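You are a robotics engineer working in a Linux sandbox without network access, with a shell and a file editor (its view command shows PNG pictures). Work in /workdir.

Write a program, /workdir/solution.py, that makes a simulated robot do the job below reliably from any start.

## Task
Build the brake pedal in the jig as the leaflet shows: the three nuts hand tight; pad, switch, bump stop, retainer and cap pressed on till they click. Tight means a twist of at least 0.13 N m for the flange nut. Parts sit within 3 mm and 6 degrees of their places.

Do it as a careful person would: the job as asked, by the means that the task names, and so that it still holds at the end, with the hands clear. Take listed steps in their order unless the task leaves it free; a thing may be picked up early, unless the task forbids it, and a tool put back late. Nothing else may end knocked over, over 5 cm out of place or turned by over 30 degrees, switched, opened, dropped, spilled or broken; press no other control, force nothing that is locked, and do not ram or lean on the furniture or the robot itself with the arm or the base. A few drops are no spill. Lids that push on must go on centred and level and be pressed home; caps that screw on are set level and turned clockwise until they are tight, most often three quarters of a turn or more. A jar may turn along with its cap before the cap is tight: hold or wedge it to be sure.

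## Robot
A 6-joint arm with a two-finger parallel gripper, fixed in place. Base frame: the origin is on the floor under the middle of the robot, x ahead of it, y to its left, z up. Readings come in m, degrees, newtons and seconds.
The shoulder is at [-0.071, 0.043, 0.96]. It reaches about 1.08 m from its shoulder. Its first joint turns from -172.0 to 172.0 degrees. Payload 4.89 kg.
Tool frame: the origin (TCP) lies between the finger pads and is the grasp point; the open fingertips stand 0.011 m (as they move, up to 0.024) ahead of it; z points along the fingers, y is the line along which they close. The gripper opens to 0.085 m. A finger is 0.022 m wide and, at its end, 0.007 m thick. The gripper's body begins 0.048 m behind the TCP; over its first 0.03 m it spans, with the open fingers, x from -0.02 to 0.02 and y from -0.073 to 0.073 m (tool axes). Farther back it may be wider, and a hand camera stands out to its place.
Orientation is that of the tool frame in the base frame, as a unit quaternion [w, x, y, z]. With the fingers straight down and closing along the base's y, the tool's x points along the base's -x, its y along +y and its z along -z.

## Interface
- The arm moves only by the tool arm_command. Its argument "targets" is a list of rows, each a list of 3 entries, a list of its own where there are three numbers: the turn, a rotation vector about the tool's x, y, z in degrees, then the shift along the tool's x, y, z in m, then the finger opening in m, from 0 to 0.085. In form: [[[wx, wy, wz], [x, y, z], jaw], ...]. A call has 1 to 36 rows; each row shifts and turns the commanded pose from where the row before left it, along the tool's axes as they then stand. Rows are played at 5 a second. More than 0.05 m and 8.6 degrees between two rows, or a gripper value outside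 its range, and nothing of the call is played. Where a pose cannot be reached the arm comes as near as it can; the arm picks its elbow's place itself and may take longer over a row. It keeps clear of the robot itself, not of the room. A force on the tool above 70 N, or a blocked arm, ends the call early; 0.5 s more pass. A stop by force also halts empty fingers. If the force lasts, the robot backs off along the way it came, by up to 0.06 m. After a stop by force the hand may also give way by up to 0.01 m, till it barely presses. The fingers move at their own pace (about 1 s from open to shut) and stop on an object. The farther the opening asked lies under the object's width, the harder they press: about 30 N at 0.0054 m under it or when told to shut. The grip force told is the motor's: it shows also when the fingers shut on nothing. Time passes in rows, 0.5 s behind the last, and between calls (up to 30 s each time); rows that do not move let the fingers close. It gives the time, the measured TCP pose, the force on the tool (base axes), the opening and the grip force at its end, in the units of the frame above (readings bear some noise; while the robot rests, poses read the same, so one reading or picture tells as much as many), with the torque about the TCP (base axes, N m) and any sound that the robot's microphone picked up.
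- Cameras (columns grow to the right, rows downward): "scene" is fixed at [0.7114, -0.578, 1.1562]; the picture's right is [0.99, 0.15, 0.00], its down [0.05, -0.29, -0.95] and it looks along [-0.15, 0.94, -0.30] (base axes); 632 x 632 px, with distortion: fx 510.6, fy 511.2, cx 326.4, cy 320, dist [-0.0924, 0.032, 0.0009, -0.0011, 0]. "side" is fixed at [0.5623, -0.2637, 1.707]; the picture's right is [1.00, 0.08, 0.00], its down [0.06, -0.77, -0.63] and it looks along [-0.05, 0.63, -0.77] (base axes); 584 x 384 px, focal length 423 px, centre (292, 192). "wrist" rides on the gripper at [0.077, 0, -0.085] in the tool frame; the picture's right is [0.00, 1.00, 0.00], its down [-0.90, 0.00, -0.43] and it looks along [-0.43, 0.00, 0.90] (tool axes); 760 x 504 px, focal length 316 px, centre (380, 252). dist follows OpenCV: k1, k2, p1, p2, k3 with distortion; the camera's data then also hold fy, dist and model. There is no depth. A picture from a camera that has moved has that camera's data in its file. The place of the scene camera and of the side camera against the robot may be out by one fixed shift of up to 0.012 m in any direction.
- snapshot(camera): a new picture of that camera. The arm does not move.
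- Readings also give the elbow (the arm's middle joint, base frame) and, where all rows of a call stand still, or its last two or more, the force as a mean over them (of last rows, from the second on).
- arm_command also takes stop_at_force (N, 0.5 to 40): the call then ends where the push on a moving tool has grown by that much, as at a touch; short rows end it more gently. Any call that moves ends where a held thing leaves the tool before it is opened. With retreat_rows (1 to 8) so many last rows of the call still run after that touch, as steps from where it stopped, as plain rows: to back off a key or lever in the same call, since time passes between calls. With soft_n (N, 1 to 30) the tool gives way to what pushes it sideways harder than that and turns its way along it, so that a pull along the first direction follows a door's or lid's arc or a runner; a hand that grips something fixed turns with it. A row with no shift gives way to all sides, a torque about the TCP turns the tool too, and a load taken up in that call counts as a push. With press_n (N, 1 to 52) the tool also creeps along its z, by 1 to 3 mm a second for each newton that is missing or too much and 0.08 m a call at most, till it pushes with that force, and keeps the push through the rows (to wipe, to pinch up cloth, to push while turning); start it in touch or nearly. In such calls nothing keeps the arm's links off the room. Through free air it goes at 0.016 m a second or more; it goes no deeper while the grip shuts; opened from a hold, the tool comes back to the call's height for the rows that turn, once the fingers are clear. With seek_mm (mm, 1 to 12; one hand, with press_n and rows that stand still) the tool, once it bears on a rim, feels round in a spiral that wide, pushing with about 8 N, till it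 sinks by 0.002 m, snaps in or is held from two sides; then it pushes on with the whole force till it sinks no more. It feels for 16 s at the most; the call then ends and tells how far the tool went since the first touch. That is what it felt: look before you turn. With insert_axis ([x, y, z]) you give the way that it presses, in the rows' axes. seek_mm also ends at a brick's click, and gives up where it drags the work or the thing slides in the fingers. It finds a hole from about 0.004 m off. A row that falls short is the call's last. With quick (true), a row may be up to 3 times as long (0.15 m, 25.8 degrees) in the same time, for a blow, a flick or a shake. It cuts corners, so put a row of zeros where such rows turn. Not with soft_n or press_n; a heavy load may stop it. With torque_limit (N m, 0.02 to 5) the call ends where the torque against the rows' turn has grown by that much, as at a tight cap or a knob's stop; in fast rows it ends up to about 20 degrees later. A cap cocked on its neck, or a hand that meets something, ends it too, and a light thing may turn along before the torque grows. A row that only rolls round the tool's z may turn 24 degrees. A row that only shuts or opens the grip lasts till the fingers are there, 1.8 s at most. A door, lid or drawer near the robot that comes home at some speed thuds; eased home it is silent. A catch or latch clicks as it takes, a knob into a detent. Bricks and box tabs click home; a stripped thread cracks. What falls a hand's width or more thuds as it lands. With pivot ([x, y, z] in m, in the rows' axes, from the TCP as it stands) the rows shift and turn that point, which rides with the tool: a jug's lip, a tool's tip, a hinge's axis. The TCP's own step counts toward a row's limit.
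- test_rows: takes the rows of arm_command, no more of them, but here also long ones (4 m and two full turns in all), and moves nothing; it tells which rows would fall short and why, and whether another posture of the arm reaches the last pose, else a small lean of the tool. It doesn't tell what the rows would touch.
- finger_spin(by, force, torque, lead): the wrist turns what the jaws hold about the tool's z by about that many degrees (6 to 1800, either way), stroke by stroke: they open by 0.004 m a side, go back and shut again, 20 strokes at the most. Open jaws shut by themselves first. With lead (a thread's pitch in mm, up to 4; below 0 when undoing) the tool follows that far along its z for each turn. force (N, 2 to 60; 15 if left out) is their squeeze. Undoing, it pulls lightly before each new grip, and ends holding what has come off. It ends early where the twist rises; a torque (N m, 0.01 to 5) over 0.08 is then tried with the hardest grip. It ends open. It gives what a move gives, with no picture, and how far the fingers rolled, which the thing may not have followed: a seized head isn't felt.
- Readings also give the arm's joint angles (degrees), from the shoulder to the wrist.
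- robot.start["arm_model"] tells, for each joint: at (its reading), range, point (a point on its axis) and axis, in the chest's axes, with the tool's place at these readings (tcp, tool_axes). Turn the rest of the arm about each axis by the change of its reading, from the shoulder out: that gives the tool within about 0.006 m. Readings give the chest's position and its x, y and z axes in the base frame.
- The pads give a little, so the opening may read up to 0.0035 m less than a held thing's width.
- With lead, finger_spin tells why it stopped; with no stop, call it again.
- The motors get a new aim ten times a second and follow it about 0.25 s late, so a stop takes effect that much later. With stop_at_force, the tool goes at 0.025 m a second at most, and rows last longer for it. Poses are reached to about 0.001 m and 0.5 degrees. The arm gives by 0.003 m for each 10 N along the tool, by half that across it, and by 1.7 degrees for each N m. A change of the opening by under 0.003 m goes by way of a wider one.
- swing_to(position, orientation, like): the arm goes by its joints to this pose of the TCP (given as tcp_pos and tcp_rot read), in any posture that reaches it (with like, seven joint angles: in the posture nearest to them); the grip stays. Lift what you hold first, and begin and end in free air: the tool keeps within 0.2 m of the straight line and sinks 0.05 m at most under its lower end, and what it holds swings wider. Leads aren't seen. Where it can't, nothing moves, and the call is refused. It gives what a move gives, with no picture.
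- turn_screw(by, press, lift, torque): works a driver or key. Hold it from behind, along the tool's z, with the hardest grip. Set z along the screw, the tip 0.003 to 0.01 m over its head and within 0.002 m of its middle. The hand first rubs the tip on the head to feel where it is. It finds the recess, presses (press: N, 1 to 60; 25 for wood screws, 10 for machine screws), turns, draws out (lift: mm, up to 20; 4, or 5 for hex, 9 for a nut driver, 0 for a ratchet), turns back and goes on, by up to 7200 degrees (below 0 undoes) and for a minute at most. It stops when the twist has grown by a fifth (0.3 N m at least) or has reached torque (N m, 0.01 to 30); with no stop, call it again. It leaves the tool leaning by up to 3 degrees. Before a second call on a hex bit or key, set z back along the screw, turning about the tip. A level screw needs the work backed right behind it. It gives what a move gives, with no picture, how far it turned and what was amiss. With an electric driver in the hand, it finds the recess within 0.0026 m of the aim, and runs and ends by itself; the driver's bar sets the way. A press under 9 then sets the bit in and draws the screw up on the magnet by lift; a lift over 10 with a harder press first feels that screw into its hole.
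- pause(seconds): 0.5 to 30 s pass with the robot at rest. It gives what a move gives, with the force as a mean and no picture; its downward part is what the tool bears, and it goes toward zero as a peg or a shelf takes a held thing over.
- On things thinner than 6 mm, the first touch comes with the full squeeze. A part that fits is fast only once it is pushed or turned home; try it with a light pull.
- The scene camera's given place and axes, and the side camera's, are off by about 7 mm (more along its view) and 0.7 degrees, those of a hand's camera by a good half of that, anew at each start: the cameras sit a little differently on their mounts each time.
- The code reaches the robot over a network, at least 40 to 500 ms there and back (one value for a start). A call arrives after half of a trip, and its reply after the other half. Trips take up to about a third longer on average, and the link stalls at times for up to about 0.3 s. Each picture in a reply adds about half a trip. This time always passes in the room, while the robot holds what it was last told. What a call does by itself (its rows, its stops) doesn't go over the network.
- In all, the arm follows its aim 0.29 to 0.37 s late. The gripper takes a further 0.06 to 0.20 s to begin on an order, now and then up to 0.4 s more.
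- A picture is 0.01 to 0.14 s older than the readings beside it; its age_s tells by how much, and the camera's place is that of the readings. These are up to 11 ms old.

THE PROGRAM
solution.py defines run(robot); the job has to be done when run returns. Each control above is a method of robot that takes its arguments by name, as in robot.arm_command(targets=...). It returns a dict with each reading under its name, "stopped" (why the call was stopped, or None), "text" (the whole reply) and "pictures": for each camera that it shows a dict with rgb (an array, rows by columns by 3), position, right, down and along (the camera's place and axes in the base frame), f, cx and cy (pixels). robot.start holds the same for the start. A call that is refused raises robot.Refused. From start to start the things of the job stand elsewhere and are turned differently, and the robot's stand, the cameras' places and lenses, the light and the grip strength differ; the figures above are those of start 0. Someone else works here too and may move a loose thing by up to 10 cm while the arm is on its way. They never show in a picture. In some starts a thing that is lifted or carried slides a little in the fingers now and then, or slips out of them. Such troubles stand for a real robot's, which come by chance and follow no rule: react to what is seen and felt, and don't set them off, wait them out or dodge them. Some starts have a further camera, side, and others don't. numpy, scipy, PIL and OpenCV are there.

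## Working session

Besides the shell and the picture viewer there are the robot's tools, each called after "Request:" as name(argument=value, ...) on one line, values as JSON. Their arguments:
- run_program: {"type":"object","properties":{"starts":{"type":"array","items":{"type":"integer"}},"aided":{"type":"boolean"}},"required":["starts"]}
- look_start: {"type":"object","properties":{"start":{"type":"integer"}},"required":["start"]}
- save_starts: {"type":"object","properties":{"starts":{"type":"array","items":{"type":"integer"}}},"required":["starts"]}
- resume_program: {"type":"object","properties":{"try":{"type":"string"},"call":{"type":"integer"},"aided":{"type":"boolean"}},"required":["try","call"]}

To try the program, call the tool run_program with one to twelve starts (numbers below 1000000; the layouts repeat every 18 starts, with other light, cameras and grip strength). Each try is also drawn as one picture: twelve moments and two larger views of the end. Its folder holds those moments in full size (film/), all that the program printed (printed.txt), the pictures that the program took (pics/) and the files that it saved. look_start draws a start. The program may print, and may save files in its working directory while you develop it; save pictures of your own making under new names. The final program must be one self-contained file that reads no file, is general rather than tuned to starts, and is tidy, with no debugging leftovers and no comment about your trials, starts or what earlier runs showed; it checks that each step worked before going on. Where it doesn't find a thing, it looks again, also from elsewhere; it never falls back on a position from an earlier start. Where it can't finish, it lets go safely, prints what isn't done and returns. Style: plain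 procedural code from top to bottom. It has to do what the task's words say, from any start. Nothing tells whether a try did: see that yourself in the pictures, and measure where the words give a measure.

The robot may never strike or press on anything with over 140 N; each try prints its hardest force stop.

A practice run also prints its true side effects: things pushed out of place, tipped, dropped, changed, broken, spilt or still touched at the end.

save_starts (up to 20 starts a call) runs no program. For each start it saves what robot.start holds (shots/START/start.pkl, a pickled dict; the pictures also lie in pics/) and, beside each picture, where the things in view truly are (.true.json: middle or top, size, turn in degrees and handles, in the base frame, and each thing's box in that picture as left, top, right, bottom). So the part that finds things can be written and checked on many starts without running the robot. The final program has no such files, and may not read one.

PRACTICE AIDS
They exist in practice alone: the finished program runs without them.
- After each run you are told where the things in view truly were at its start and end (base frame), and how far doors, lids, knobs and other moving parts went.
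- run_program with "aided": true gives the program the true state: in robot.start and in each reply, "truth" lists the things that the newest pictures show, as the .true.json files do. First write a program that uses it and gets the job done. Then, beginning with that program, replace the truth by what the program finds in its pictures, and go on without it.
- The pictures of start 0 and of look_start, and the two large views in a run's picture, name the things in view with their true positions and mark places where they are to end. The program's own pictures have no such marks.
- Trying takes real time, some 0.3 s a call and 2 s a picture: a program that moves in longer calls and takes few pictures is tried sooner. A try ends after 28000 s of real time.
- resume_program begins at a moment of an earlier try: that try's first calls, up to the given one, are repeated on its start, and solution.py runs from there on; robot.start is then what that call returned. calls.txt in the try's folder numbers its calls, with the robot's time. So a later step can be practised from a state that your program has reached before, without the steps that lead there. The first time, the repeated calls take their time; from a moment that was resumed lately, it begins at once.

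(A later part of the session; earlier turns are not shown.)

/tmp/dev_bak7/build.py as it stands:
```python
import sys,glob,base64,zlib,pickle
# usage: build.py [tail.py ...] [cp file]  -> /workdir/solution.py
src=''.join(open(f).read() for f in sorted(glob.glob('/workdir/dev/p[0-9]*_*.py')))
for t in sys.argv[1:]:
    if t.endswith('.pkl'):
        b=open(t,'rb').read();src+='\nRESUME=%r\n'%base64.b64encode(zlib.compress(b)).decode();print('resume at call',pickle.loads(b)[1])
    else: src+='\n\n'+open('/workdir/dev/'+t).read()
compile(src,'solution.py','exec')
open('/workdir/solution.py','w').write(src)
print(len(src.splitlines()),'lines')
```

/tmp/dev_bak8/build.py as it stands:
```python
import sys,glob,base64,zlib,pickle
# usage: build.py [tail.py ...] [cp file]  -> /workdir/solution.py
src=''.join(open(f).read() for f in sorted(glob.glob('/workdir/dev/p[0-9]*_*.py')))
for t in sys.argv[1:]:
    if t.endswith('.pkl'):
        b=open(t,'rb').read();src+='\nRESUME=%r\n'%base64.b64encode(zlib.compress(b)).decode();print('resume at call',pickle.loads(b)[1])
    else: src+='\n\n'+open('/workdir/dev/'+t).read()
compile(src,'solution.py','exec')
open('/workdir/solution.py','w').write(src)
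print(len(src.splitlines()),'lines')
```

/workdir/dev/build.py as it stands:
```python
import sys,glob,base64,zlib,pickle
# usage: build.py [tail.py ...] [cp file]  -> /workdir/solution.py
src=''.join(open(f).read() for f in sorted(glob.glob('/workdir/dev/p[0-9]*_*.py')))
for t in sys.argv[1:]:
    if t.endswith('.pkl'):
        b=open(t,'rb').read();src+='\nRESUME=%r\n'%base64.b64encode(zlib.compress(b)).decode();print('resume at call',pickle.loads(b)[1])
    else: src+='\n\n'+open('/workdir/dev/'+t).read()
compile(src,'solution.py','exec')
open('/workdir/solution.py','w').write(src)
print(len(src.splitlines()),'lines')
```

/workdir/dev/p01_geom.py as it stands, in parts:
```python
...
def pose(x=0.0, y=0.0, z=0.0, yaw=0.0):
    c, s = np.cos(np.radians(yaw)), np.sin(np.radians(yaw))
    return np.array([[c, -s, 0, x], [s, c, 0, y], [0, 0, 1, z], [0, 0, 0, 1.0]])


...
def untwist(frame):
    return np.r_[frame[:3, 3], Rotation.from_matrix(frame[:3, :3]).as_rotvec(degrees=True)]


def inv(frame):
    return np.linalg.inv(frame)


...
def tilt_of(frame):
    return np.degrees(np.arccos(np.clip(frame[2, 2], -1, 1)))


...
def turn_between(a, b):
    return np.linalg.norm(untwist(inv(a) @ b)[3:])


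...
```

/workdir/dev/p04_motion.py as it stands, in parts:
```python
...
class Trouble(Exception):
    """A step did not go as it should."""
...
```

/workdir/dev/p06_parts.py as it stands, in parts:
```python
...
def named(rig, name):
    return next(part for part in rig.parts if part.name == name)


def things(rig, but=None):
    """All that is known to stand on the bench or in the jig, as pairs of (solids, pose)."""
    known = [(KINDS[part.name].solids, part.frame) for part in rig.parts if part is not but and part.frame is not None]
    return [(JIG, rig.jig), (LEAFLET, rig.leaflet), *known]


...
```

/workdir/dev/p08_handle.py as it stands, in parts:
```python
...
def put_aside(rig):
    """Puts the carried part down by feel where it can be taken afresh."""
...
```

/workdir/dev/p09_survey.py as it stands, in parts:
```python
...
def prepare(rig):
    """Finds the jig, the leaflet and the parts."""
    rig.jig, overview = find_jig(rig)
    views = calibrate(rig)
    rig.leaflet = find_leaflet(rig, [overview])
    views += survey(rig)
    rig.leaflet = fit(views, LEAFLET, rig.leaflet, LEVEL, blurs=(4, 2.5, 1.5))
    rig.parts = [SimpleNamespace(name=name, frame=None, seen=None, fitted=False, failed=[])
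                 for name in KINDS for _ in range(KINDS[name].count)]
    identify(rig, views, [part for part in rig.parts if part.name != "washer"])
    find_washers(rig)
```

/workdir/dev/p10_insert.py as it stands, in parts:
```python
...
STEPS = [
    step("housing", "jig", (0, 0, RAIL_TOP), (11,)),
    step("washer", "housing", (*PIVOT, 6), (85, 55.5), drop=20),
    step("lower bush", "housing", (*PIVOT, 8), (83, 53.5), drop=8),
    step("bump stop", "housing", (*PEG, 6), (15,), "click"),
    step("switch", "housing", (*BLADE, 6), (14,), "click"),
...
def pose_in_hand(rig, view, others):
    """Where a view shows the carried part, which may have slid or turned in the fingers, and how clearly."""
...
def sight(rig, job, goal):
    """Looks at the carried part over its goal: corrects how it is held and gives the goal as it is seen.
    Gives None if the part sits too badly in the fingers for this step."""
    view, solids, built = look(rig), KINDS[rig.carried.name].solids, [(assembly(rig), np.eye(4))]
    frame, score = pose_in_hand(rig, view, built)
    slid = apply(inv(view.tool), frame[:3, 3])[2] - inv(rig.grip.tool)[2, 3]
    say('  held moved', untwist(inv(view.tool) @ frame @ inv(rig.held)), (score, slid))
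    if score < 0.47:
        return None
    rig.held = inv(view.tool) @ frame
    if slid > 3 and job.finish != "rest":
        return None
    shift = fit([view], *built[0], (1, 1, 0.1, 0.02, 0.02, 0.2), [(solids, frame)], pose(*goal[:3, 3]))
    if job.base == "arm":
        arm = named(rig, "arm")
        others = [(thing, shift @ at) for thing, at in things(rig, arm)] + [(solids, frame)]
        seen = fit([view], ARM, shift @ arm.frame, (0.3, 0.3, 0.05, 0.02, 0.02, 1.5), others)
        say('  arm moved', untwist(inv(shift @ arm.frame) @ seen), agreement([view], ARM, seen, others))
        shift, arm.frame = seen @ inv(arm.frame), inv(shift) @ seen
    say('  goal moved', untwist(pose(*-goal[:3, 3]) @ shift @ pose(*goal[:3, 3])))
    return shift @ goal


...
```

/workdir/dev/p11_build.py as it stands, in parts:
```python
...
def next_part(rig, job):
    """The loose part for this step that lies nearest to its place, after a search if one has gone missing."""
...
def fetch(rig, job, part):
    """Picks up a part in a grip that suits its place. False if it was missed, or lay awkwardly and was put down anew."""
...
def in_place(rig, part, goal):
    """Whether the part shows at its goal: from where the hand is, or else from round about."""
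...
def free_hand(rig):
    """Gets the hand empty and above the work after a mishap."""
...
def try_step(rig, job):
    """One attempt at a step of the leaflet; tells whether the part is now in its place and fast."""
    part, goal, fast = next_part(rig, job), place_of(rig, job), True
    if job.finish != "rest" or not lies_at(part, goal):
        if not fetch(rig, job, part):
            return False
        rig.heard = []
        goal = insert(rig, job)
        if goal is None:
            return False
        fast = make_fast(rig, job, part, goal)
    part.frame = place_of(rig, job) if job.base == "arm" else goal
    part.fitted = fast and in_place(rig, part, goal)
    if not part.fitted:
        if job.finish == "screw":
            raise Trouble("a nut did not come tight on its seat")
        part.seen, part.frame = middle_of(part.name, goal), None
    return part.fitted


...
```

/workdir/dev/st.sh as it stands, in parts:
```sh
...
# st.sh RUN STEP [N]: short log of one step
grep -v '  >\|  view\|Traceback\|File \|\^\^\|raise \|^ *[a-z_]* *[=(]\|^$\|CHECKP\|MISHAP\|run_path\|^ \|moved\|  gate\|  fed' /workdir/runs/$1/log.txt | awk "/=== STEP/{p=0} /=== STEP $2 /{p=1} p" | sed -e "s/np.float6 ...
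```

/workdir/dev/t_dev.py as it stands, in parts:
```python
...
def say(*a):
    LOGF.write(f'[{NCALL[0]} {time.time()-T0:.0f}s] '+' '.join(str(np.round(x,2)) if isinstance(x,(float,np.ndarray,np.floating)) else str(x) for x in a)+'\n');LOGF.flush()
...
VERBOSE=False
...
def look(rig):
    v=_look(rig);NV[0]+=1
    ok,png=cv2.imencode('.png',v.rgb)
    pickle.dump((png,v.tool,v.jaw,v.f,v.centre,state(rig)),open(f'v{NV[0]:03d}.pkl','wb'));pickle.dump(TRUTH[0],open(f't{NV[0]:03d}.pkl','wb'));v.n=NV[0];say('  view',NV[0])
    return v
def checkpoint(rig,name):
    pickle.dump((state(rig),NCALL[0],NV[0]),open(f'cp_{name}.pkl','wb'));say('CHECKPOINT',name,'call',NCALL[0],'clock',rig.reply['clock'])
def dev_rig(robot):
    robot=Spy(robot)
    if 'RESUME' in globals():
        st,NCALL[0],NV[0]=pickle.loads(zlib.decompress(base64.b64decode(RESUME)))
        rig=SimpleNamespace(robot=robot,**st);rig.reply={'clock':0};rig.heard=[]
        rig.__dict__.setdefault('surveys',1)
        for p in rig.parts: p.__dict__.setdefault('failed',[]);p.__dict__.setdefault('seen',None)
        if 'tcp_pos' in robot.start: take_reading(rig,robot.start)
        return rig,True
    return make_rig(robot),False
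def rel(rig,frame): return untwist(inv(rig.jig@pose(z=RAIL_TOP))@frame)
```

```bash
cd /workdir/runs; for s in 33 34 36 37 38 39 40 41 42 43; do echo "== $s: $(grep -m1 'held ' 037_start$s/log.txt | awk '{print $NF}') N; $(grep missing 037_start$s/log.txt | cut -d']' -f2-)"; awk '/=== STEP/{st=$5" "$6} /MISSED|NO GRIP|SLIPPED|FEED FAILED|aside|MISHAP|not held|examined|top press|thud|pop/{print "   " st ": " $0}' 037_start$s/log.txt | sed -e 's/  */ /g; s/ [0-9]*s\]/]/' | cut -c1-130; done
```

```text
== 33: 42.5 N;  missing []
 12 spring: [334] aside [480. -70. -23.2 -0. -0. -60. ]
== 34: 42.8 N;  missing []
 11 spacer: [364] aside [ 260. -150. -22. -0. -0. -150.]
 12 spring: [397] MISSED
 12 spring: [409] examined spring [239.25 172.11 -23.2 0. 0. -2.91] 0.0 0.47
 18 pad: [595] aside [ 240. -150. -22. -0. -0. 0.]
== 36: 39.5 N;  missing []
 11 spacer: [377] aside [ 180. -150. -22. 0. -0. -150.]
 17 nut: [563] aside [380. -50. -22. 0. -0. 0.]
== 37: 26.7 N;  missing []
 0 housing: [54] aside [-148. 15. -22. 0. -0. -90.]
 2 lower: [127] aside [-180. -50. -22. 0. -0. 30.]
 5 arm: [233] MISSED
 5 arm: [245] examined arm [-192.02 -121. -16.81 -19.8 4.92 -5.25] 20.4 0.59
 14 cover: [497] aside [-245. -130. -22. 0. -0. -0.]
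 18 pad: [645] aside [ 240. -150. -22. 0. -0. -0.]
== 38: 30.1 N;  missing []
== 39: 29.4 N;  missing ['spacer']
 2 lower: [98] MISSED
 2 lower: [110] examined lower bush [505.08 146.53 -22. 0. 0. 90.08] 0.0 0.68
 10 spacer: [382] examined spacer [320.75 180.19 -22. -0. -0. 90.08] 0.0 0.64
 12 spring: [463] FEED FAILED
== 40: 42.2 N;  missing []
 2 lower: [101] > arm_command 22 {} p [353. 515.9 903.2] F [0.0, 0.4, 0.2] T [-0.02, -0.01, -0.04] w 0.1 g 33.4 stopped in row 22:
 2 lower: [101] MISHAP in move
 2 lower: [101] SLIPPED lower bush [ 0.26 -0.49 141.12 121.72 -132.37 0.3 ]
 2 lower: [110] examined lower bush [ 2.07 6.08 19.5 104.77 70.55 -69.34] 113.0 0.05
 2 lower: [122] examined lower bush [58.29 7.66 5.97 -0. 0. 44.96] 0.0 0.73
== 41: 33.1 N;  missing []
 9 retainer: [308] FEED FAILED
 9 retainer: [310] aside [ 60. -150. -22. -0. -0. 180.]
 9 retainer: [329] examined retainer [ 60.18 -150.41 -22. 0. 0. 44.96] 0.0 0.65
 17 nut: [545] aside [-120. -130. -22. 0. -0. -0.]
 19 cap: [610] aside [ 240. -150. -22. -0. 0. 60.]
== 42: 29.8 N;  missing []
 2 lower: [106] MISSED
 2 lower: [118] examined lower bush [ 281.2 -184.35 -22. 0. 0. 44.85] 0.0 0.61
 4 switch: [178] aside [-120. -130. -22. 0. -0. 30.]
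 10 spacer: [373] FEED FAILED
 16 nut: [526] aside [380. -50. -22. 0. 0. 0.]
 17 nut: [568] FEED FAILED
 17 nut: [570] aside [-120. -130. -22. 0. 0. 0.]
 17 nut: [588] examined nut [-119.45 -131.45 -22. 0. 0. 60.25] 0.0 0.54
 17 nut: [600] FEED FAILED
 17 nut: [602] aside [-120. -130. -22. 0. 0. 0.]
 17 nut: [620] examined nut [-119.5 -130.51 -22. 0. 0. 59.85] 0.0 0.52
 17 nut: [632] FEED FAILED
 17 nut: [634] aside [-120. -130. -22. 0. 0. 0.]
 17 nut: [653] examined nut [-118.95 -128.88 -22. 0. 0. 59.97] 0.0 0.52
== 43: 25.0 N;  missing []
 5 arm: [179] MISHAP e 626, in move
 5 arm: [179] SLIPPED arm [ 65.4 -111.68 25.31 10.63 -179.62 0.24]
 5 arm: [194] examined arm [ 179.67 -97.94 -22. 0. 0. -172.63] 0.0 0.54
 5 arm: [197] MISSED
 5 arm: [209] examined arm [ 222.69 -151.66 -16.81 4.37 30.5 -171.03] 20.4 0.56
 5 arm: [281] FEED FAILED
 13 washer: [507] aside [ 417.94 -154.74 -10. 0. -0. -89.87]
 13 washer: [509] MISHAP 26, in move
 13 washer: [510] SLIPPED washer [ 416.66 -148.74 46.91 104.02 -103.83 37.69]
 13 washer: [532] aside [ 418.16 -154.82 -10. 0. -0. -109.96]
 15 nut: [612] aside [-100. -130. -22. 0. 0. 30.]
 16 nut: [645] aside [380. -50. -22. -0. -0. 0.]
 18 pad: [715] aside [ 240. -150. -22. -0. -0. 0.]
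 18 pad: [739] FEED FAILED
 18 pad: [741] aside [ 240. -150. -22. -0. -0. 0.]
 18 pad: [759] examined pad [ 239.57 -151.46 -22. 0. -0. 0.01] 0.0 0.51
```

```bash
cd /workdir/runs; awk '/=== STEP/{p=0} /=== STEP 17 /{p=1} p' 037_start42/log.txt | grep -v '  > arm_command [0-9]* {} ' | sed -e "s/np.float64//g; s/  */ /g; s/ [0-9]*s\]/]/" | cut -c1-170 | head -120
```

```text
[556] === STEP 17 nut
[556] part at [472.79 -3.4 -22. 0. 0. 53.49] 0.0
[556] grip True {'width': 16.7, 'cost': 0.0, 'slack': (-4.5, 2), 'shut': 0.0, 'opening': 28.7, 'margin': (7.9726321771955995)} 150.0 0.0
[559] view 83
[561] > arm_command 11 {'stop_at_force': 6.0} p [790.5 215. 767.3] F [0.2, 1.0, -0.9] T [0.05, 0.0, 0.02] w 28.2 g 0.1 
[563] held 17.0 29.7
[565] placing [ 0.23 1.25 67. 0. -0. 120.08]
[567] > arm_command 3 {'stop_at_force': 5.0} p [459.4 552.6 888.2] F [-0.4, -0.2, -1.0] T [0.02, 0.0, 0.01] w 17.0 g 29.7 
[568] view 84
[568] held moved [ 0.17 0.25 -0.18 0.11 -1.18 -0.3 ] (0.4434235827305396, (0.3855290559340503))
[568] FEED FAILED
[570] aside [-120. -130. -22. 0. 0. 0.]
[572] > arm_command 7 {'stop_at_force': 6.0} p [281.8 544.8 773.3] F [0.3, -0.2, -0.9] T [0.0, 0.05, -0.03] w 17.0 g 30.1 
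[573] > arm_command 12 {'stop_at_force': 3.0} p [281.8 543.8 767.6] F [0.3, 0.2, 1.0] T [0.0, 0.01, 0.02] w 17.0 g 29.8 stopped in row 9: the force on the tool changed by
[578] view 85
[580] view 86
[582] view 87
[584] view 88
[586] view 89
[588] view 90
[588] examined nut [-119.45 -131.45 -22. 0. 0. 60.25] 0.0 0.54
[588] aslant [-119.36 -131.33 -22.41 0.06 -1.19 59.85] 1.14 0.55
[588] part at [-119.45 -131.45 -22. 0. 0. 60.25] 0.0
[588] grip True {'width': 16.7, 'cost': 0.0, 'slack': (-4.5, 2), 'shut': 0.0, 'opening': 28.7, 'margin': (7.9726321771955995)} -150.0 0.0
[590] view 91
[592] > arm_command 11 {'stop_at_force': 6.0} p [280.4 542.8 766.2] F [0.6, 0.3, 0.2] T [0.01, -0.03, 0.0] w 28.4 g 0.0 
[595] held 17.2 29.8
[597] placing [ 0.23 1.25 67. 0. 0. 60.08]
[599] > arm_command 4 {'stop_at_force': 5.0} p [460.1 552.1 889.8] F [-0.6, 0.0, -0.6] T [0.01, 0.0, -0.02] w 17.2 g 29.6 
[600] view 92
[600] held moved [-0.05 0.31 -0.15 0.16 -1.24 -0.39] (0.43130892671187027, (-0.0987373186410494))
[600] FEED FAILED
[602] aside [-120. -130. -22. 0. 0. 0.]
[604] > arm_command 7 {'stop_at_force': 6.0} p [281.3 544.1 772.6] F [0.3, -0.4, -0.1] T [-0.04, 0.0, 0.02] w 17.2 g 29.9 
[605] > arm_command 12 {'stop_at_force': 3.0} p [280.6 544.1 767. ] F [0.6, 0.4, -0.2] T [0.0, 0.02, 0.0] w 17.2 g 29.2 stopped in row 8: the force on the tool changed by
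[610] view 93
[612] view 94
[614] view 95
[616] view 96
[618] view 97
[620] view 98
[620] examined nut [-119.5 -130.51 -22. 0. 0. 59.85] 0.0 0.52
[620] aslant [-119.56 -130.44 -22.76 -0.1 -0.66 59.77] 0.64 0.55
[620] part at [-119.5 -130.51 -22. 0. 0. 59.85] 0.0
[620] grip True {'width': 16.7, 'cost': 0.0, 'slack': (-4.5, 2), 'shut': 0.0, 'opening': 28.7, 'margin': (7.9726321771955995)} -150.0 0.0
[622] view 99
[624] > arm_command 11 {'stop_at_force': 6.0} p [282.1 542.1 768.5] F [-1.3, -0.1, 0.2] T [0.0, 0.0, 0.04] w 29.3 g 0.0 
[627] held 16.8 30.4
[629] placing [ 0.23 1.25 67. 0. 0. 60.08]
[631] > arm_command 4 {'stop_at_force': 5.0} p [460. 553.2 888.6] F [0.7, -0.2, -0.1] T [-0.02, 0.01, 0.02] w 16.8 g 30.0 
[632] view 100
[632] held moved [ 0.22 1.4 -0.2 3.23 -1.72 -0.91] (0.44467848702069857, (0.11358843752713454))
[632] FEED FAILED
[634] aside [-120. -130. -22. 0. 0. 0.]
[637] > arm_command 7 {'stop_at_force': 6.0} p [283.3 545.9 771.8] F [0.3, 0.2, 0.1] T [0.0, 0.01, 0.0] w 16.8 g 30.0 
[638] > arm_command 11 {'stop_at_force': 3.0} p [282.2 544.5 767.5] F [-0.2, 0.4, 0.1] T [0.01, 0.01, -0.05] w 16.8 g 29.8 stopped in row 9: the force on the tool changed
[643] view 101
[645] view 102
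[647] view 103
[649] view 104
[651] view 105
[653] view 106
[653] examined nut [-118.95 -128.88 -22. 0. 0. 59.97] 0.0 0.52
[653] aslant [-118.95 -128.73 -22.53 0.45 -1.45 59.98] 1.45 0.53
[653] part at [-118.95 -128.88 -22. 0. 0. 59.97] 0.0
[653] grip True {'width': 16.7, 'cost': 0.0, 'slack': (-4.5, 2), 'shut': 0.0, 'opening': 28.7, 'margin': (7.9726321771955995)} -150.0 0.0
[657] view 107
[659] > arm_command 11 {'stop_at_force': 6.0} p [280.5 543. 767.5] F [0.0, 0.0, 0.1] T [0.01, 0.03, -0.02] w 29.2 g 0.1 
[661] held 17.3 30.2
[663] placing [ 0.23 1.25 67. 0. 0. 60.08]
[665] > arm_command 4 {'stop_at_force': 5.0} p [458.8 551.8 888.8] F [0.1, 0.2, -0.6] T [0.02, 0.02, -0.02] w 16.8 g 30.0 
[666] view 108
[666] held moved [-0.13 0.28 -0.18 0.23 -1.27 -0.7 ] (0.49289199065954564, (0.38835078325075045))
[666] goal moved [-0.7 -0.6 -0.07 0.01 -0.01 0.19]
[667] > arm_command 3 {'stop_at_force': 5.0} p [458.5 550.9 883.2] F [-0.5, -0.7, -0.2] T [-0.01, -0.01, -0.05] w 16.8 g 30.0 
[674] > arm_command 8 {'stop_at_force': 5.0} p [459.5 550.7 880.2] F [-0.2, 0.4, -1.6] T [-0.01, 0.0, 0.02] w 16.8 g 29.9 stopped in row 7: the force on the tool changed 
[674] gate 24 [ 0.46 -0.59 23.74 0.05] True
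[678] > arm_command 7 {'stop_at_force': 5.0} p [458.2 550.7 875.7] F [0.4, 0.2, 0.8] T [-0.02, -0.01, -0.01] w 16.8 g 30.3 
[678] gate 24 [-0.82 -0.64 19.24 0.05] False
[679] > arm_command 24 {'stop_at_force': 5.0} p [458.8 550.7 866. ] F [0.4, -0.5, 0.4] T [-0.02, 0.02, 0.0] w 16.8 g 30.3 stopped in row 11: the force on the tool changed
[679] fed [-0.11 -0.63 9.55 0.09] [ 0.4 -0.5 0.4]
[680] > finger_spin 0 {'by': 1800, 'lead': 1.5, 'torque': 0.25} p [459.3 551.3 861.5] F [-0.7, -0.9, -0.2] T [0.04, -0.03, -0.01] w 26.3 g 0.0 {'mean force': [-0.02, -0.2
[680] spun [ -0.41 -1.19 5.06 -149.9 ] None
[681] > finger_spin 0 {'by': 1800, 'lead': 1.5, 'torque': 0.25} p [459.7 551.6 857.3] F [0.0, -0.1, -0.1] T [0.0, 0.02, 0.0] w 26.3 g 0.1 {'mean force': [-0.17, -0.21, 0.
[681] spun [ 0.2 -0.73 0.85 -150.07] None
[682] > finger_spin 0 {'by': 1800, 'lead': 1.5, 'torque': 0.25} p [459.4 551. 856.2] F [0.4, -0.7, -0.3] T [-0.02, 0.03, 0.03] w 26.3 g 0.0 the twist at the wrist rose to
[682] spun [ 0.8 0.24 -0.24 -15.3 ] the twist at the wrist rose to the torque asked for
[685] view 109
[685] IN PLACE nut [-0.89 -0.03 0.01 0.49 0.05 -0.85] (0.39324417004622275, 136)
[685] CHECKPOINT done17 call 685 clock 1691.7
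```

```bash
cd /workdir/dev; cat > e22.py <<'E'
import glob,re,collections,numpy as np
H=collections.defaultdict(list);P=collections.defaultdict(list)
for f in sorted(glob.glob('/workdir/runs/03[147]_*/log.txt')):
    name=None
    for l in open(f):
        l=l.replace('np.float64','')
        m=re.search(r'=== STEP (\d+) (.*)',l)
        if m: name=f'{int(m[1]):02d} {m[2]}'
        m=re.search(r'^\[(\d+).*held moved \[(.*?)\] \(([\d.]+), \(?(-?[\d.e-]+)',l)
        if m: H[name].append((float(m[3]),np.array(m[2].split(),float),float(m[4]),f.split('/')[3]+':'+m[1]))
        m=re.search(r'^\[(\d+).*IN PLACE .*? \[(.*?)\] \(([\d.]+), (\d+)',l)
        if m: P[name].append((float(m[3]),np.linalg.norm(np.array(m[2].split(),float)[:3]),f.split('/')[3]+':'+m[1]))
for n in sorted(H):
    s=np.array([h[0] for h in H[n]]);p=np.array([x[0] for x in P[n]])
    print(n,len(s),'hand',np.percentile(s,[0,10,50]).round(2),'place',np.percentile(p,[0,10,50]).round(2),'maxoff',max(x[1] for x in P[n]).round(1))
    for h in H[n]:
        if h[0]<0.5 or abs(h[2])>2: print('      ',round(h[0],2),h[1].round(1),round(h[2],1),h[3])
E
python e22.py
```

```text
00 housing 25 hand [0.54 0.59 0.67] place [0.62 0.66 0.7 ] maxoff 1.4
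       0.54 [ 0.3  0.  22.9 -0.2 -0.1 -0.1] 23.8 034_start26:60
01 washer 24 hand [0.56 0.59 0.64] place [0.74 0.77 0.87] maxoff 1.0
02 lower bush 24 hand [0.55 0.58 0.65] place [0.5  0.59 0.67] maxoff 0.9
03 bump stop 24 hand [0.61 0.66 0.71] place [0.82 0.88 0.91] maxoff 1.4
       0.7 [-0.3  0.1  4.7 -0.3  0.6  0. ] 4.9 034_start20:181
       0.69 [-1.2  0.4  2.  -0.4  0.8  0. ] 2.1 037_start42:156
04 switch 23 hand [0.58 0.59 0.64] place [0.56 0.61 0.7 ] maxoff 1.3
05 arm 26 hand [0.2  0.49 0.67] place [0.46 0.56 0.68] maxoff 2.7
       0.2 [-2.9 -0.2  0.1 -0.2  7.7 -0.4] -15.3 031_start12:204
       0.43 [-0.   0.4  9.7 -0.2  2.7  1. ] 5.7 031_start12:231
       0.21 [-0.3  0.3 -0.2  0.2  0.2  3.4] -0.6 031_start8:229
       0.62 [-0.5  1.   2.2  2.4 -0.4 -0.4] 3.1 034_start26:604
       0.59 [ 0.2 -0.6  0.3 -1.6 -1.7 -1.2] 4.3 037_start43:218
       0.59 [-0.1  2.2 -1.1  9.   5.3 -0.2] -8.4 037_start43:286
06 upper bush 22 hand [0.6  0.63 0.72] place [0.58 0.65 0.76] maxoff 1.4
07 rod 25 hand [0.31 0.54 0.59] place [0.56 0.58 0.61] maxoff 2.0
       0.57 [  2.2  -0.3   6.    0.1 -15.3  -3.6] 2.9 034_start21:341
       0.31 [ 3.3 -0.1 -0.2  0.2 -8.3  6.4] 1.0 034_start26:701
08 sleeve 22 hand [0.5  0.58 0.63] place [0.63 0.67 0.74] maxoff 0.8
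09 retainer 23 hand [0.54 0.59 0.64] place [0.56 0.59 0.67] maxoff 0.8
       0.61 [-2.4  0.1  3.   0.  -0.1 -0.1] 3.2 037_start41:308
10 spacer 25 hand [0.55 0.6  0.66] place [0.61 0.69 0.78] maxoff 1.1
11 spacer 22 hand [0.59 0.61 0.68] place [0.62 0.66 0.76] maxoff 1.2
12 spring 22 hand [0.53 0.55 0.58] place [0.57 0.65 0.7 ] maxoff 1.5
13 washer 20 hand [0.56 0.59 0.65] place [0.58 0.65 0.72] maxoff 0.8
14 cover 20 hand [0.61 0.66 0.71] place [0.57 0.61 0.63] maxoff 1.3
15 nut 20 hand [0.53 0.56 0.6 ] place [0.34 0.37 0.41] maxoff 0.8
16 nut 20 hand [0.5  0.54 0.59] place [0.36 0.37 0.41] maxoff 1.5
17 nut 23 hand [0.43 0.45 0.6 ] place [0.38 0.39 0.43] maxoff 1.0
       0.44 [ 0.2  0.2 -0.2  0.1 -1.2 -0.3] 0.4 037_start42:568
       0.43 [-0.   0.3 -0.2  0.2 -1.2 -0.4] -0.1 037_start42:600
       0.44 [ 0.2  1.4 -0.2  3.2 -1.7 -0.9] 0.1 037_start42:632
       0.49 [-0.1  0.3 -0.2  0.2 -1.3 -0.7] 0.4 037_start42:666
18 pad 21 hand [0.36 0.63 0.69] place [0.19 0.62 0.71] maxoff 3.0
       0.36 [ 0.4 -0.2 -0.6 -0.6 -4.3 -0.4] -0.6 031_start8:636
       0.69 [-1.9  0.1  1.9 -0.6  0.4 -0.3] 2.1 037_start36:612
       0.73 [-0.7  0.1  1.2 -0.5  0.4 -0.6] 2.0 037_start37:666
       0.51 [-2.2  0.2  1.7  0.1  0.9 -0.2] 2.5 037_start41:587
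       0.69 [-1.8 -0.1 12.4  0.5 -0.1  0.1] 12.3 037_start43:739
       0.71 [-1.1 -0.   1.5  0.1  0.2  0.1] 2.5 037_start43:774
19 cap 19 hand [0.49 0.54 0.6 ] place [0.62 0.67 0.74] maxoff 1.0
       0.49 [-0.5 -0.3  0.1 -0.1  3.8 -3. ] -0.0 037_start39:669
```

```bash
cd /workdir/dev; python - <<'E'
def sub(f,a,b):
    s=open(f).read();assert s.count(a)==1,(f,a,s.count(a));open(f,'w').write(s.replace(a,b))
sub('p10_insert.py','''    if score < 0.47:
        return None
''','''    as_taken = np.linalg.norm((frame - view.tool @ rig.held)[:3, 3]) < 2 and turn_between(frame, view.tool @ rig.held) < 4
    if score < (0.38 if as_taken else 0.47) - 0.05 * rig.carried.doubts:
        rig.carried.doubts += 1
        return None
''')
sub('p09_survey.py','fitted=False, failed=[])','fitted=False, failed=[], doubts=0)')
sub('p11_build.py','''    part.fitted = fast and in_place(rig, part, goal)
    if not part.fitted:
        if job.finish == "screw":
            raise Trouble("a nut did not come tight on its seat")
        part.seen''','''    if job.finish == "screw" and not fast:
        raise Trouble("a nut did not come tight on its seat")
    part.fitted = fast and (job.finish == "screw" or in_place(rig, part, goal))
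    if not part.fitted:
        part.seen''')
sub('t_dev.py',"p.__dict__.setdefault('seen',None)","p.__dict__.setdefault('seen',None);p.__dict__.setdefault('doubts',0)")
E
cat t_e.py; ls ../runs/033_start16/cp_* ../runs/033_start30/cp_* | tr '\n' ' '; grep -h 'CHECKP\|DROPPED\|VIEWS' ../runs/033_start16/log.txt | cut -c1-120
```

```text
_place_of=place_of
def place_of(rig,job):
    if job.base!='jig' and not named(rig,job.base).fitted:
        return rig.jig@pose(z=22+12*(job.base=='arm'))@job.place
    return _place_of(rig,job)
def run(robot):
    global VERBOSE
    rig,resumed=dev_rig(robot)
    rng=np.random.default_rng(int(abs(sum(robot.start['tcp_pos']))*1e5))
    prepare(rig);checkpoint(rig,'prepared')
    K=int(rng.choice([0,1,1,3,5,6]));print('K',K)
    VERBOSE=True
    try:
        for k in range(K):
            say('=== STEP',k,STEPS[k].name)
            do_step(rig,STEPS[k]);checkpoint(rig,f'done{k}')
    except Exception as e:
        say(traceback.format_exc());print('FAILED',repr(e)[:150]);return
    order=[k for k in [0,5,14,7,12,18,4,10,2,3,15,1,6,9,8,19,11,16] if k>=K][:14]
    for k in order:
        job=STEPS[k];say('=== DROP',k,job.name)
        try:
            parts=[p for p in rig.parts if p.name==job.name and not p.fitted and p.frame is not None]
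            if not parts: continue
            part=parts[0];grip,suits=plan_grip(rig,job,part)
            if grip is None or not grasp(rig,part,grip): say('MISSED');continue
            DROP[0]=int(rng.integers(3,10+max(gap(rig.tool,place_of(rig,job))/35,6)))
            lift(rig)
            goal=place_of(rig,job)
            for _ in range(4): travel(rig,leaned_into_reach(pose(z=job.gates[0]+22)@goal@inv(rig.held),goal[:3,3]) if reachable(goal@inv(rig.held)) else pose(*(goal[:2,3]-rig.tool[:2,3]))@rig.tool);DROP[0]=0
        except Slipped:
            part.seen=(rig.tool@rig.held)[:3,3];DROP[0]=None
            let_go(rig);lift(rig);n=NV[0]
            checkpoint(rig,f'drop{k}')
            try: views_round(rig,np.r_[part.seen[:2],rig.jig[2,3]],260)
            except Exception: say(traceback.format_exc())
            say('VIEWS',job.name,n+1,NV[0])
        except Exception as e:
            say(traceback.format_exc());DROP[0]=None
            if rig.carried: let_go(rig)
            lift(rig)
    print('end')
../runs/033_start16/cp_done0.pkl ../runs/033_start16/cp_drop1.pkl ../runs/033_start16/cp_drop10.pkl ../runs/033_start16/cp_drop12.pkl ../runs/033_start16/cp_drop14.pkl ../runs/033_start16/cp_drop15.pkl ../runs/033_start16/cp_drop18.pkl ../runs/033_start16/cp_drop2.pkl ../runs/033_start16/cp_drop4.pkl ../runs/033_start16/cp_drop5.pkl ../runs/033_start16/cp_drop6.pkl ../runs/033_start16/cp_drop7.pkl ../runs/033_start16/cp_drop8.pkl ../runs/033_start16/cp_drop9.pkl ../runs/033_start16/cp_prepared.pkl ../runs/033_start30/cp_done0.pkl ../runs/033_start30/cp_done1.pkl ../runs/033_start30/cp_done2.pkl ../runs/033_start30/cp_drop10.pkl ../runs/033_start30/cp_drop11.pkl ../runs/033_start30/cp_drop12.pkl ../runs/033_start30/cp_drop14.pkl ../runs/033_start30/cp_drop15.pkl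 ../runs/033_start30/cp_drop18.pkl ../runs/033_start30/cp_drop19.pkl ../runs/033_start30/cp_drop3.pkl ../runs/033_start30/cp_drop4.pkl ../runs/033_start30/cp_drop5.pkl ../runs/033_start30/cp_drop6.pkl ../runs/033_start30/cp_drop7.pkl ../runs/033_start30/cp_drop8.pkl ../runs/033_start30/cp_prepared.pkl [46 283s] CHECKPOINT prepared call 46 clock 130.0
[66 307s] CHECKPOINT done0 call 66 clock 172.2
[75 317s] DROPPED arm [  -8.68 -140.94  108.98   -0.15    0.22   20.14]
[78 318s] CHECKPOINT drop5 call 78 clock 196.7
[84 326s] VIEWS arm 26 28
[92 333s] DROPPED cover [-190.36  -93.97   62.64   -0.12    0.13   10.1 ]
[95 335s] CHECKPOINT drop14 call 95 clock 226.7
[101 342s] VIEWS cover 30 32
[110 350s] DROPPED rod [-204.45 -168.43   42.3    -0.51   -0.1   -93.54]
[113 351s] CHECKPOINT drop7 call 113 clock 263.6
[119 359s] VIEWS rod 34 36
[131 369s] DROPPED spring [311.63 151.68  81.3    0.13  -0.27  -2.01]
[134 370s] CHECKPOINT drop12 call 134 clock 305.0
[140 378s] VIEWS spring 38 40
[150 386s] DROPPED pad [353.33 141.82 107.3    0.17   0.05 -65.42]
[153 387s] CHECKPOINT drop18 call 153 clock 344.5
[159 395s] VIEWS pad 42 44
[170 405s] DROPPED switch [477.39  38.19 104.     0.1    0.11 -65.38]
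[173 406s] CHECKPOINT drop4 call 173 clock 388.0
[179 413s] VIEWS switch 46 48
[187 420s] DROPPED spacer [491.94 220.38 107.    -0.12  -0.26  44.98]
[190 421s] CHECKPOINT drop10 call 190 clock 423.0
[198 431s] VIEWS spacer 50 52
[207 442s] DROPPED lower bush [ 448.58 -100.94  108.3    -0.09   -0.06   42.35]
[210 443s] CHECKPOINT drop2 call 210 clock 473.2
[216 451s] VIEWS lower bush 54 56
[229 461s] DROPPED nut [437.05  40.63  40.9   -0.35  -0.02  69.85]
[232 463s] CHECKPOINT drop15 call 232 clock 513.9
[238 470s] VIEWS nut 59 61
[246 478s] DROPPED washer [ 235.85  -42.3   108.2     0.1     0.07 -179.96]
[249 479s] CHECKPOINT drop1 call 249 clock 550.0
[255 486s] VIEWS washer 63 65
[263 493s] DROPPED upper bush [406.68 -15.58  85.5   -0.02  -0.18  45.16]
[266 495s] CHECKPOINT drop6 call 266 clock 586.0
[272 504s] VIEWS upper bush 67 69
[283 513s] CHECKPOINT drop9 call 283 clock 621.3
[289 520s] VIEWS retainer 71 73
[297 529s] DROPPED sleeve [369.01 -40.74 109.6    0.15   0.19  28.46]
[300 530s] CHECKPOINT drop8 call 300 clock 659.1
[306 537s] VIEWS sleeve 75 77
```

```bash
cd /workdir/dev; cat > t_g.py <<'E'
_place_of=place_of
def place_of(rig,job):
    if job.base!='jig' and not named(rig,job.base).fitted:
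        return rig.jig@pose(z=22+12*(job.base=='arm'))@job.place
    return _place_of(rig,job)
def run(robot):
    global VERBOSE
    rig,resumed=dev_rig(robot);VERBOSE=True
    for k in WHICH:
        job=STEPS[k];say('=== STEP',k,job.name)
        for t in range(7):
            try:
                part=next_part(rig,job)
                print(job.name,t,rel(rig,part.frame)[:3].round(),round(tilt_of(part.frame)))
                if fetch(rig,job,part):
                    v=look(rig);fr,sc=pose_in_hand(rig,v,things(rig));print('  fetched',round(sc,2),untwist(inv(v.tool@rig.held)@fr).round(1))
                    put_aside(rig);break
            except Mishap as e:
                print('  mishap',e);say(traceback.format_exc());free_hand(rig)
            except Exception as e:
                print('  FAILED',repr(e)[:100]);say(traceback.format_exc());break
        checkpoint(rig,f'done{k}')
WHICH=[5,14,7,12]
E
python build.py t_dev.py t_g.py ../runs/033_start16/cp_drop12.pkl
```

```text
resume at call 134
2059 lines
```

Request:
resume_program(try="033_start16", call=134, aided=true)

```text
start 16: the program ran to its end; ended at 1936 s after 509 calls; force stops 0; side effects: bp spring is still touched; picture: runs/038_start16/film.png
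truly, at the start (base frame, m): pedal housing middle [0.371, 0.865, 0.786], turned -110.0 degrees; bare pedal arm middle [0.412, 0.481, 0.763], turned -20.0 degrees; thrust washer middle [0.573, 0.295, 0.753], turned -50.0 degrees; flanged bush middle [0.674, 0.242, 0.748], turned -159.0 degrees; spacer tube middle [0.608, 0.395, 0.768], turned -115.0 degrees; thrust washer middle [0.614, 0.25, 0.753], turned -39.0 degrees; flanged bush middle [0.701, 0.359, 0.748], turned -69.0 degrees; spacer tube middle [0.929, 0.465, 0.768], turned 82.0 degrees; push rod middle [0.192, 0.649, 0.745], turned -137.0 degrees; spring sleeve middle [0.708, 0.172, 0.748], turned 37.0 degrees; return spring middle [0.773, 0.548, 0.747], turned -48.0 degrees; housing cover middle [0.256, 0.728, 0.751], turned -35.0 degrees; ribbed pad middle [0.897, 0.52, 0.765], turned -147.0 degrees; rod retainer middle [0.535, 0.344, 0.746], turned 36.0 degrees; bump stop middle [0.827, 0.435, 0.754], turned -147.0 degrees; stop lamp switch middle [0.863, 0.245, 0.755], turned -129.0 degrees
truly, at the end (base frame, m): pedal housing middle [0.447, 0.645, 0.808], turned -45.0 degrees; bare pedal arm middle [0.235, 0.666, 0.763], turned -59.0 degrees; thrust washer middle [0.573, 0.295, 0.753], turned -50.0 degrees; flanged bush middle [0.674, 0.242, 0.748], turned -159.0 degrees; spacer tube middle [0.608, 0.395, 0.768], turned -115.0 degrees; thrust washer middle [0.614, 0.25, 0.753], turned -39.0 degrees; flanged bush middle [0.701, 0.359, 0.748], turned -69.0 degrees; spacer tube middle [0.929, 0.465, 0.768], turned 82.0 degrees; push rod middle [0.19, 0.653, 0.747], turned -45.0 degrees; spring sleeve middle [0.708, 0.172, 0.748], turned 37.0 degrees; return spring middle [0.737, 0.52, 0.898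], turned -62.0 degrees; housing cover middle [0.375, 0.495, 0.751], turned -45.0 degrees; ribbed pad middle [0.897, 0.52, 0.765], turned -147.0 degrees; rod retainer middle [0.535, 0.344, 0.746], turned 36.0 degrees; bump stop middle [0.827, 0.435, 0.754], turned -147.0 degrees; stop lamp switch middle [0.863, 0.245, 0.755], turned -129.0 degrees
arm 0 [ -14. -188.   -7.] 90
arm 1 [-146. -115.  -17.] 20
  mishap the arm slipped out of the fingers
arm 2 [-147. -105.  -17.] 20
  fetched 0.62 [-0.3 -2.7  1.  -0.2  0.3  1.3]
cover 0 [-191.  -85.  -22.] 0
  fetched 0.77 [ 0.4  0.5 -0.7  1.1 -0.3  0. ]
rod 0 [-207. -166.  -13.] 73
rod 1 [-207. -164.  -12.] 90
rod 2 [-173. -166.   11.] 100
  FAILED Trouble('there is no room to put the rod down')
  mishap the rod slipped out of the fingers
spring 1 [309. 135. -10.] 90
  FAILED Trouble('there is no room to put the spring down')
```

```bash
cd /workdir/runs; cat 038_start16/log.txt | grep -v 'Traceback\|File \|\^\^\|raise \|^ *[a-z_]* *[=(]\|^$\|run_path\|^ ' | grep -v '  > arm_command [0-9]* {} ' | sed -e "s/np.float64//g; s/  */ /g; s/ [0-9]*s\]/]/; s/\(\.[0-9]\)[0-9][0-9][0-9]*/\1/g" | awk '/ view /{v=v" "$NF;next} {if(v!="")print "   views"v; v=""; print}' | cut -c1-165 | head -120
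```

```text
[134] === STEP 5 arm
   views 38 39 40 41 42 43
[146] examined arm [ -14.37 -188.41 -7.12 89.78 13.67 25.63] 89.81 0.59
[146] aslant [ -14. -188.47 -3.75 92.02 14.5 24.88] 92.17 0.56
[146] part at [ -14.37 -188.41 -7.12 89.78 13.67 25.63] 89.81
[146] grip False {'width': 8.2, 'cost': -3.0, 'slack': (-5.7, 6), 'shut': 0.0, 'opening': 20.2, 'margin': 8} 172.32 0.0
   views 44
[149] > arm_command 13 {'stop_at_force': 6.0} p [383.4 483.4 789.4] F [1.1, -0.5, 0.3] T [-0.02, 0.03, 0.03] w 20.9 g 0.0 
[151] held 7.9 29.8
[153] aside [-147.07 -102.43 -12.09 1.18 -58.94 -152.52]
[157] > arm_command 7 {'stop_at_force': 6.0} p [144.3 742.3 787.9] F [-0.7, 0.4, -0.9] T [-0.21, -0.29, -0.01] w 7.9 g 29.8 
[158] > arm_command 12 {'stop_at_force': 3.0} p [144.7 742.2 786.9] F [-0.4, 1.0, -1.1] T [-0.11, -0.16, 0.07] w 7.9 g 30.1 stopped in row 4: the force on the tool c
   views 45 46 47 48 49 50
[173] examined arm [-145.61 -115.41 -16.81 1.99 29.45 -162.71] 20.4 0.64
[173] aslant [-145.65 -115.3 -16.48 1.99 30.04 -162.61] 20.81 0.64
[173] part at [-145.61 -115.41 -16.81 1.99 29.45 -162.71] 20.4
[173] grip True {'width': 24, 'cost': 6.0, 'slack': (-4.5, 2), 'shut': 0.0, 'opening': 36, 'margin': (4.1)} -174.59 14.35
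   views 51
[178] > arm_command 22 {'stop_at_force': 6.0} p [137.6 733.1 764.9] F [1.4, 1.3, 3.2] T [-0.02, 0.01, 0.01] w 35.7 g 0.0 
[182] held 25.3 30.0
[184] SLIPPED arm [-257. -148.1 132.41 -174.9 -24.3 -22.41]
[187] CHECKPOINT slip187 call 187 clock 469.6
   views 52 53 54 55 56 57
[199] examined arm [-147.33 -105.3 -16.81 0.15 28.54 -155.75] 20.4 0.6
[199] aslant [-147.45 -105.19 -16.15 0.22 29.13 -155.63] 20.82 0.61
[199] part at [-147.33 -105.3 -16.81 0.15 28.54 -155.75] 20.4
[199] grip True {'width': 24, 'cost': 6.0, 'slack': (-4.5, 2), 'shut': 0.0, 'opening': 36, 'margin': (4.1)} -174.59 14.35
   views 58
[204] > arm_command 22 {'stop_at_force': 6.0} p [137.1 729.1 765.6] F [0.4, -0.8, 0.2] T [-0.01, 0.01, -0.03] w 35.3 g 0.0 
[205] held 25.2 30.0
   views 59
[208] aside [-311. -112. -20.56 0. 0. 0. ]
[214] > arm_command 7 {'stop_at_force': 6.0} p [202.1 714.3 776.1] F [0.6, -0.9, -5.7] T [0.02, 0.05, 0.01] w 25.1 g 30.2 
[215] > arm_command 12 {'stop_at_force': 3.0} p [202.8 714.5 769.7] F [-0.2, 0.0, -2.8] T [0.02, 0.01, 0.0] w 25.1 g 29.5 stopped in row 9: the force on the tool cha
[218] CHECKPOINT done5 call 218 clock 560.3
[218] === STEP 14 cover
   views 60 61 62 63 64 65
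[230] examined cover [-190.74 -84.71 -22. -0. 0. 13.49] 0.0 0.75
[230] part at [-190.74 -84.71 -22. -0. 0. 13.49] 0.0
[230] grip True {'width': 12, 'cost': 0.0, 'slack': (-4.5, 2), 'shut': 0.0, 'opening': 24, 'margin': 8} -0.0 0.0
   views 66
[234] > arm_command 11 {'stop_at_force': 6.0} p [271.7 752.7 770.8] F [-0.6, 0.0, 0.3] T [-0.01, -0.02, 0.0] w 23.5 g 0.0 
[236] held 11.9 29.5
   views 67
[239] aside [ 55. -170. -22. 0. 0. 0.]
[242] > arm_command 7 {'stop_at_force': 6.0} p [387.7 508.8 775.8] F [-0.1, 0.2, -0.3] T [-0.01, -0.02, 0.02] w 11.9 g 29.9 
[243] > arm_command 12 {'stop_at_force': 3.0} p [387.4 508.7 770.7] F [-0.9, -0.5, 0.7] T [0.06, 0.09, 0.03] w 11.9 g 30.2 stopped in row 9: the force on the tool ch
[246] CHECKPOINT done14 call 246 clock 625.6
[246] === STEP 7 rod
   views 68 69 70 71 72 73
[258] examined rod [-201.71 -169.5 -12.22 66.72 72.39 -70.46] 90.14 0.34
[258] aslant [-207.38 -167.88 -12.66 50.95 55.65 -81.7 ] 68.09 0.38
   views 74 75 76
[264] examined rod [-219.67 -156.44 -12.22 -68.45 68.67 64.38] 90.14 0.23
[264] aslant [-217.02 -161.16 4.83 -56.23 53.96 70.85] 72.07 0.3
   views 77 78 79
[270] examined rod [ 32.87 -70.54 -9.2 0. 0. 89.96] 0.0 0.15
[270] aslant [-62.37 -61.34 -5.95 4.01 3.11 -89.7 ] 4.57 0.27
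   views 80 81 82
[276] examined rod [-507.54 -131.55 -21.2 0. -0. 179.97] 0.0 0.12
[276] aslant [-502.51 -220.15 -15.06 -0.39 -16.13 0.19] 16.14 0.15
   views 83 84 85 86 87 88 89 90 91 92 93 94 95 96 97 98 99
[311] examined rod [-201.92 -155.93 -12.22 -69.46 67.99 65.42] 90.14 0.24
[311] aslant [-203.6 -163.46 2.12 -83.3 77.74 51.54] 107.87 0.27
   views 100 101 102
[319] examined rod [620.15 355.74 -21.2 0. 0. 87.93] 0.0 0.28
[319] aslant [620.23 355.6 -20.67 2.68 -3.87 87.21] 4.26 0.28
   views 103 104 105
[326] examined rod [778.76 86.14 -12.23 -1.78 90.14 -3.21] 90.14 0.21
[326] aslant [ 780.26 167.77 -16.61 -58.47 1.92 -169.3 ] 38.12 0.24
   views 106 107 108 109 110 111 112 113 114 115 116 117 118 119
[354] examined rod [-207.22 -163.67 -12.22 69.74 70.58 -73.37] 90.14 0.36
[354] aslant [-207.41 -166.21 -13.06 55.02 59.49 -79.14] 73.38 0.44
   views 120 121 122
[360] examined rod [-201.06 -157.76 -12.22 -68.82 68.42 64.76] 90.14 0.25
[360] aslant [-212.72 -161.18 5.42 -54.89 48.6 71.32] 67.86 0.34
[360] part at [-207.41 -166.21 -13.06 55.02 59.49 -79.14] 73.38
[360] grip False {'width': 8.0, 'cost': -3.0, 'slack': (-5.6, 6), 'shut': 0.0, 'opening': 20.0, 'margin': 8} 93.93 0.0
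   views 123
[364] > arm_command 14 {'stop_at_force': 6.0} p [184.3 659.4 807.7] F [-0.7, -0.5, 3.9] T [-0.01, -0.03, 0.0] w 19.7 g 0.0 stopped in row 3: the force on the tool ch
[364] not held False 19.7 0.0
[366] MISSED
   views 124 125 126 127 128 129
[378] examined rod [-195.11 -169.15 -12.22 66.44 72.55 -70.2 ] 90.14 0.34
[378] aslant [-195.45 -162.98 2.23 53.13 63.41 -81.64] 74.36 0.4
   views 130 131 132
[384] examined rod [-210.96 -157.02 -12.22 -68.52 68.62 64.45] 90.14 0.25
[384] aslant [-220.41 -161.22 4.6 -60.26 54.82 68.44] 75.63 0.31
   views 133 134 135
[390] examined rod [ 29.11 -70.47 -9.2 0. 0. 89.76] 0.0 0.13
[390] aslant [ 35.66 -62.82 -8.4 -7.85 7.04 89.95] 9.49 0.25
   views 136 137 138 139 140 141 142 143 144 145 146 147 148 149 150 151 152
[424] examined rod [-202.16 -156.12 -12.22 -69.47 67.98 65.43] 90.14 0.24
[424] aslant [-201.77 -163.9 2.85 -85.77 80.89 48.47] 112.07 0.28
   views 153 154 155
[432] examined rod [620.21 355.85 -21.2 0. 0. 87.9 ] 0.0 0.28
[432] aslant [619.46 355.29 -20.36 2.57 -3.95 86.93] 4.27 0.27
   views 156 157 158
[440] examined rod [ -88.56 394.47 -12.22 -126.31 -4.72 126.08] 90.14 0.13
[440] aslant [ -88.33 414.68 -9.61 139.68 -17.04 -100.07] 108.83 0.17
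   views 159 160 161 162 163 164 165 166 167 168 169 170 171 172
[469] examined rod [-207.14 -163.92 -12.22 69.86 70.51 -73.49] 90.14 0.36
[469] aslant [-207.47 -166.22 -12.35 58.21 55.14 -72.84] 73.75 0.37
   views 173 174 175
[475] examined rod [-200.99 -157.74 -12.22 -68.64 68.54 64.58] 90.14 0.26
[475] aslant [-212.55 -163.9 -3.43 -47.86 49.59 74.21] 63.49 0.25
   views 176 177 178
[482] examined rod [ 789.61 117.03 -12.23 -126.94 -6.29 126.78] 90.14 0.18
[482] aslant [778.36 22.07 -3.47 0.14 101.39 -0.84] 101.39 0.18
[482] part at [-207.14 -163.92 -12.22 69.86 70.51 -73.49] 90.14
[482] grip False {'width': (8.0), 'cost': (-3.0), 'slack': ((-5.6), 6), 'shut': 0.0, 'opening': (20.0), 'margin': 8} -86.82 0.14
   views 179
[485] > arm_command 14 {'stop_at_force': 6.0} p [185.6 659.2 805.9] F [-0.5, -0.9, 0.4] T [-0.01, 0.01, 0.01] w 20.9 g 0.5 stopped in row 4: the force on the tool ch
[485] not held False 20.9 0.5
[487] MISSED
   views 180 181 182 183 184 185
[499] examined rod [-207.32 -166.69 -12.22 67.03 72.21 -70.76] 90.14 0.3
[499] aslant [-207.26 -166.24 -9.71 81.71 81.16 -56.16] 107.87 0.34
   views 186 187 188
[505] examined rod [-219.2 -162.71 -12.22 -68.46 68.66 64.39] 90.14 0.23
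```

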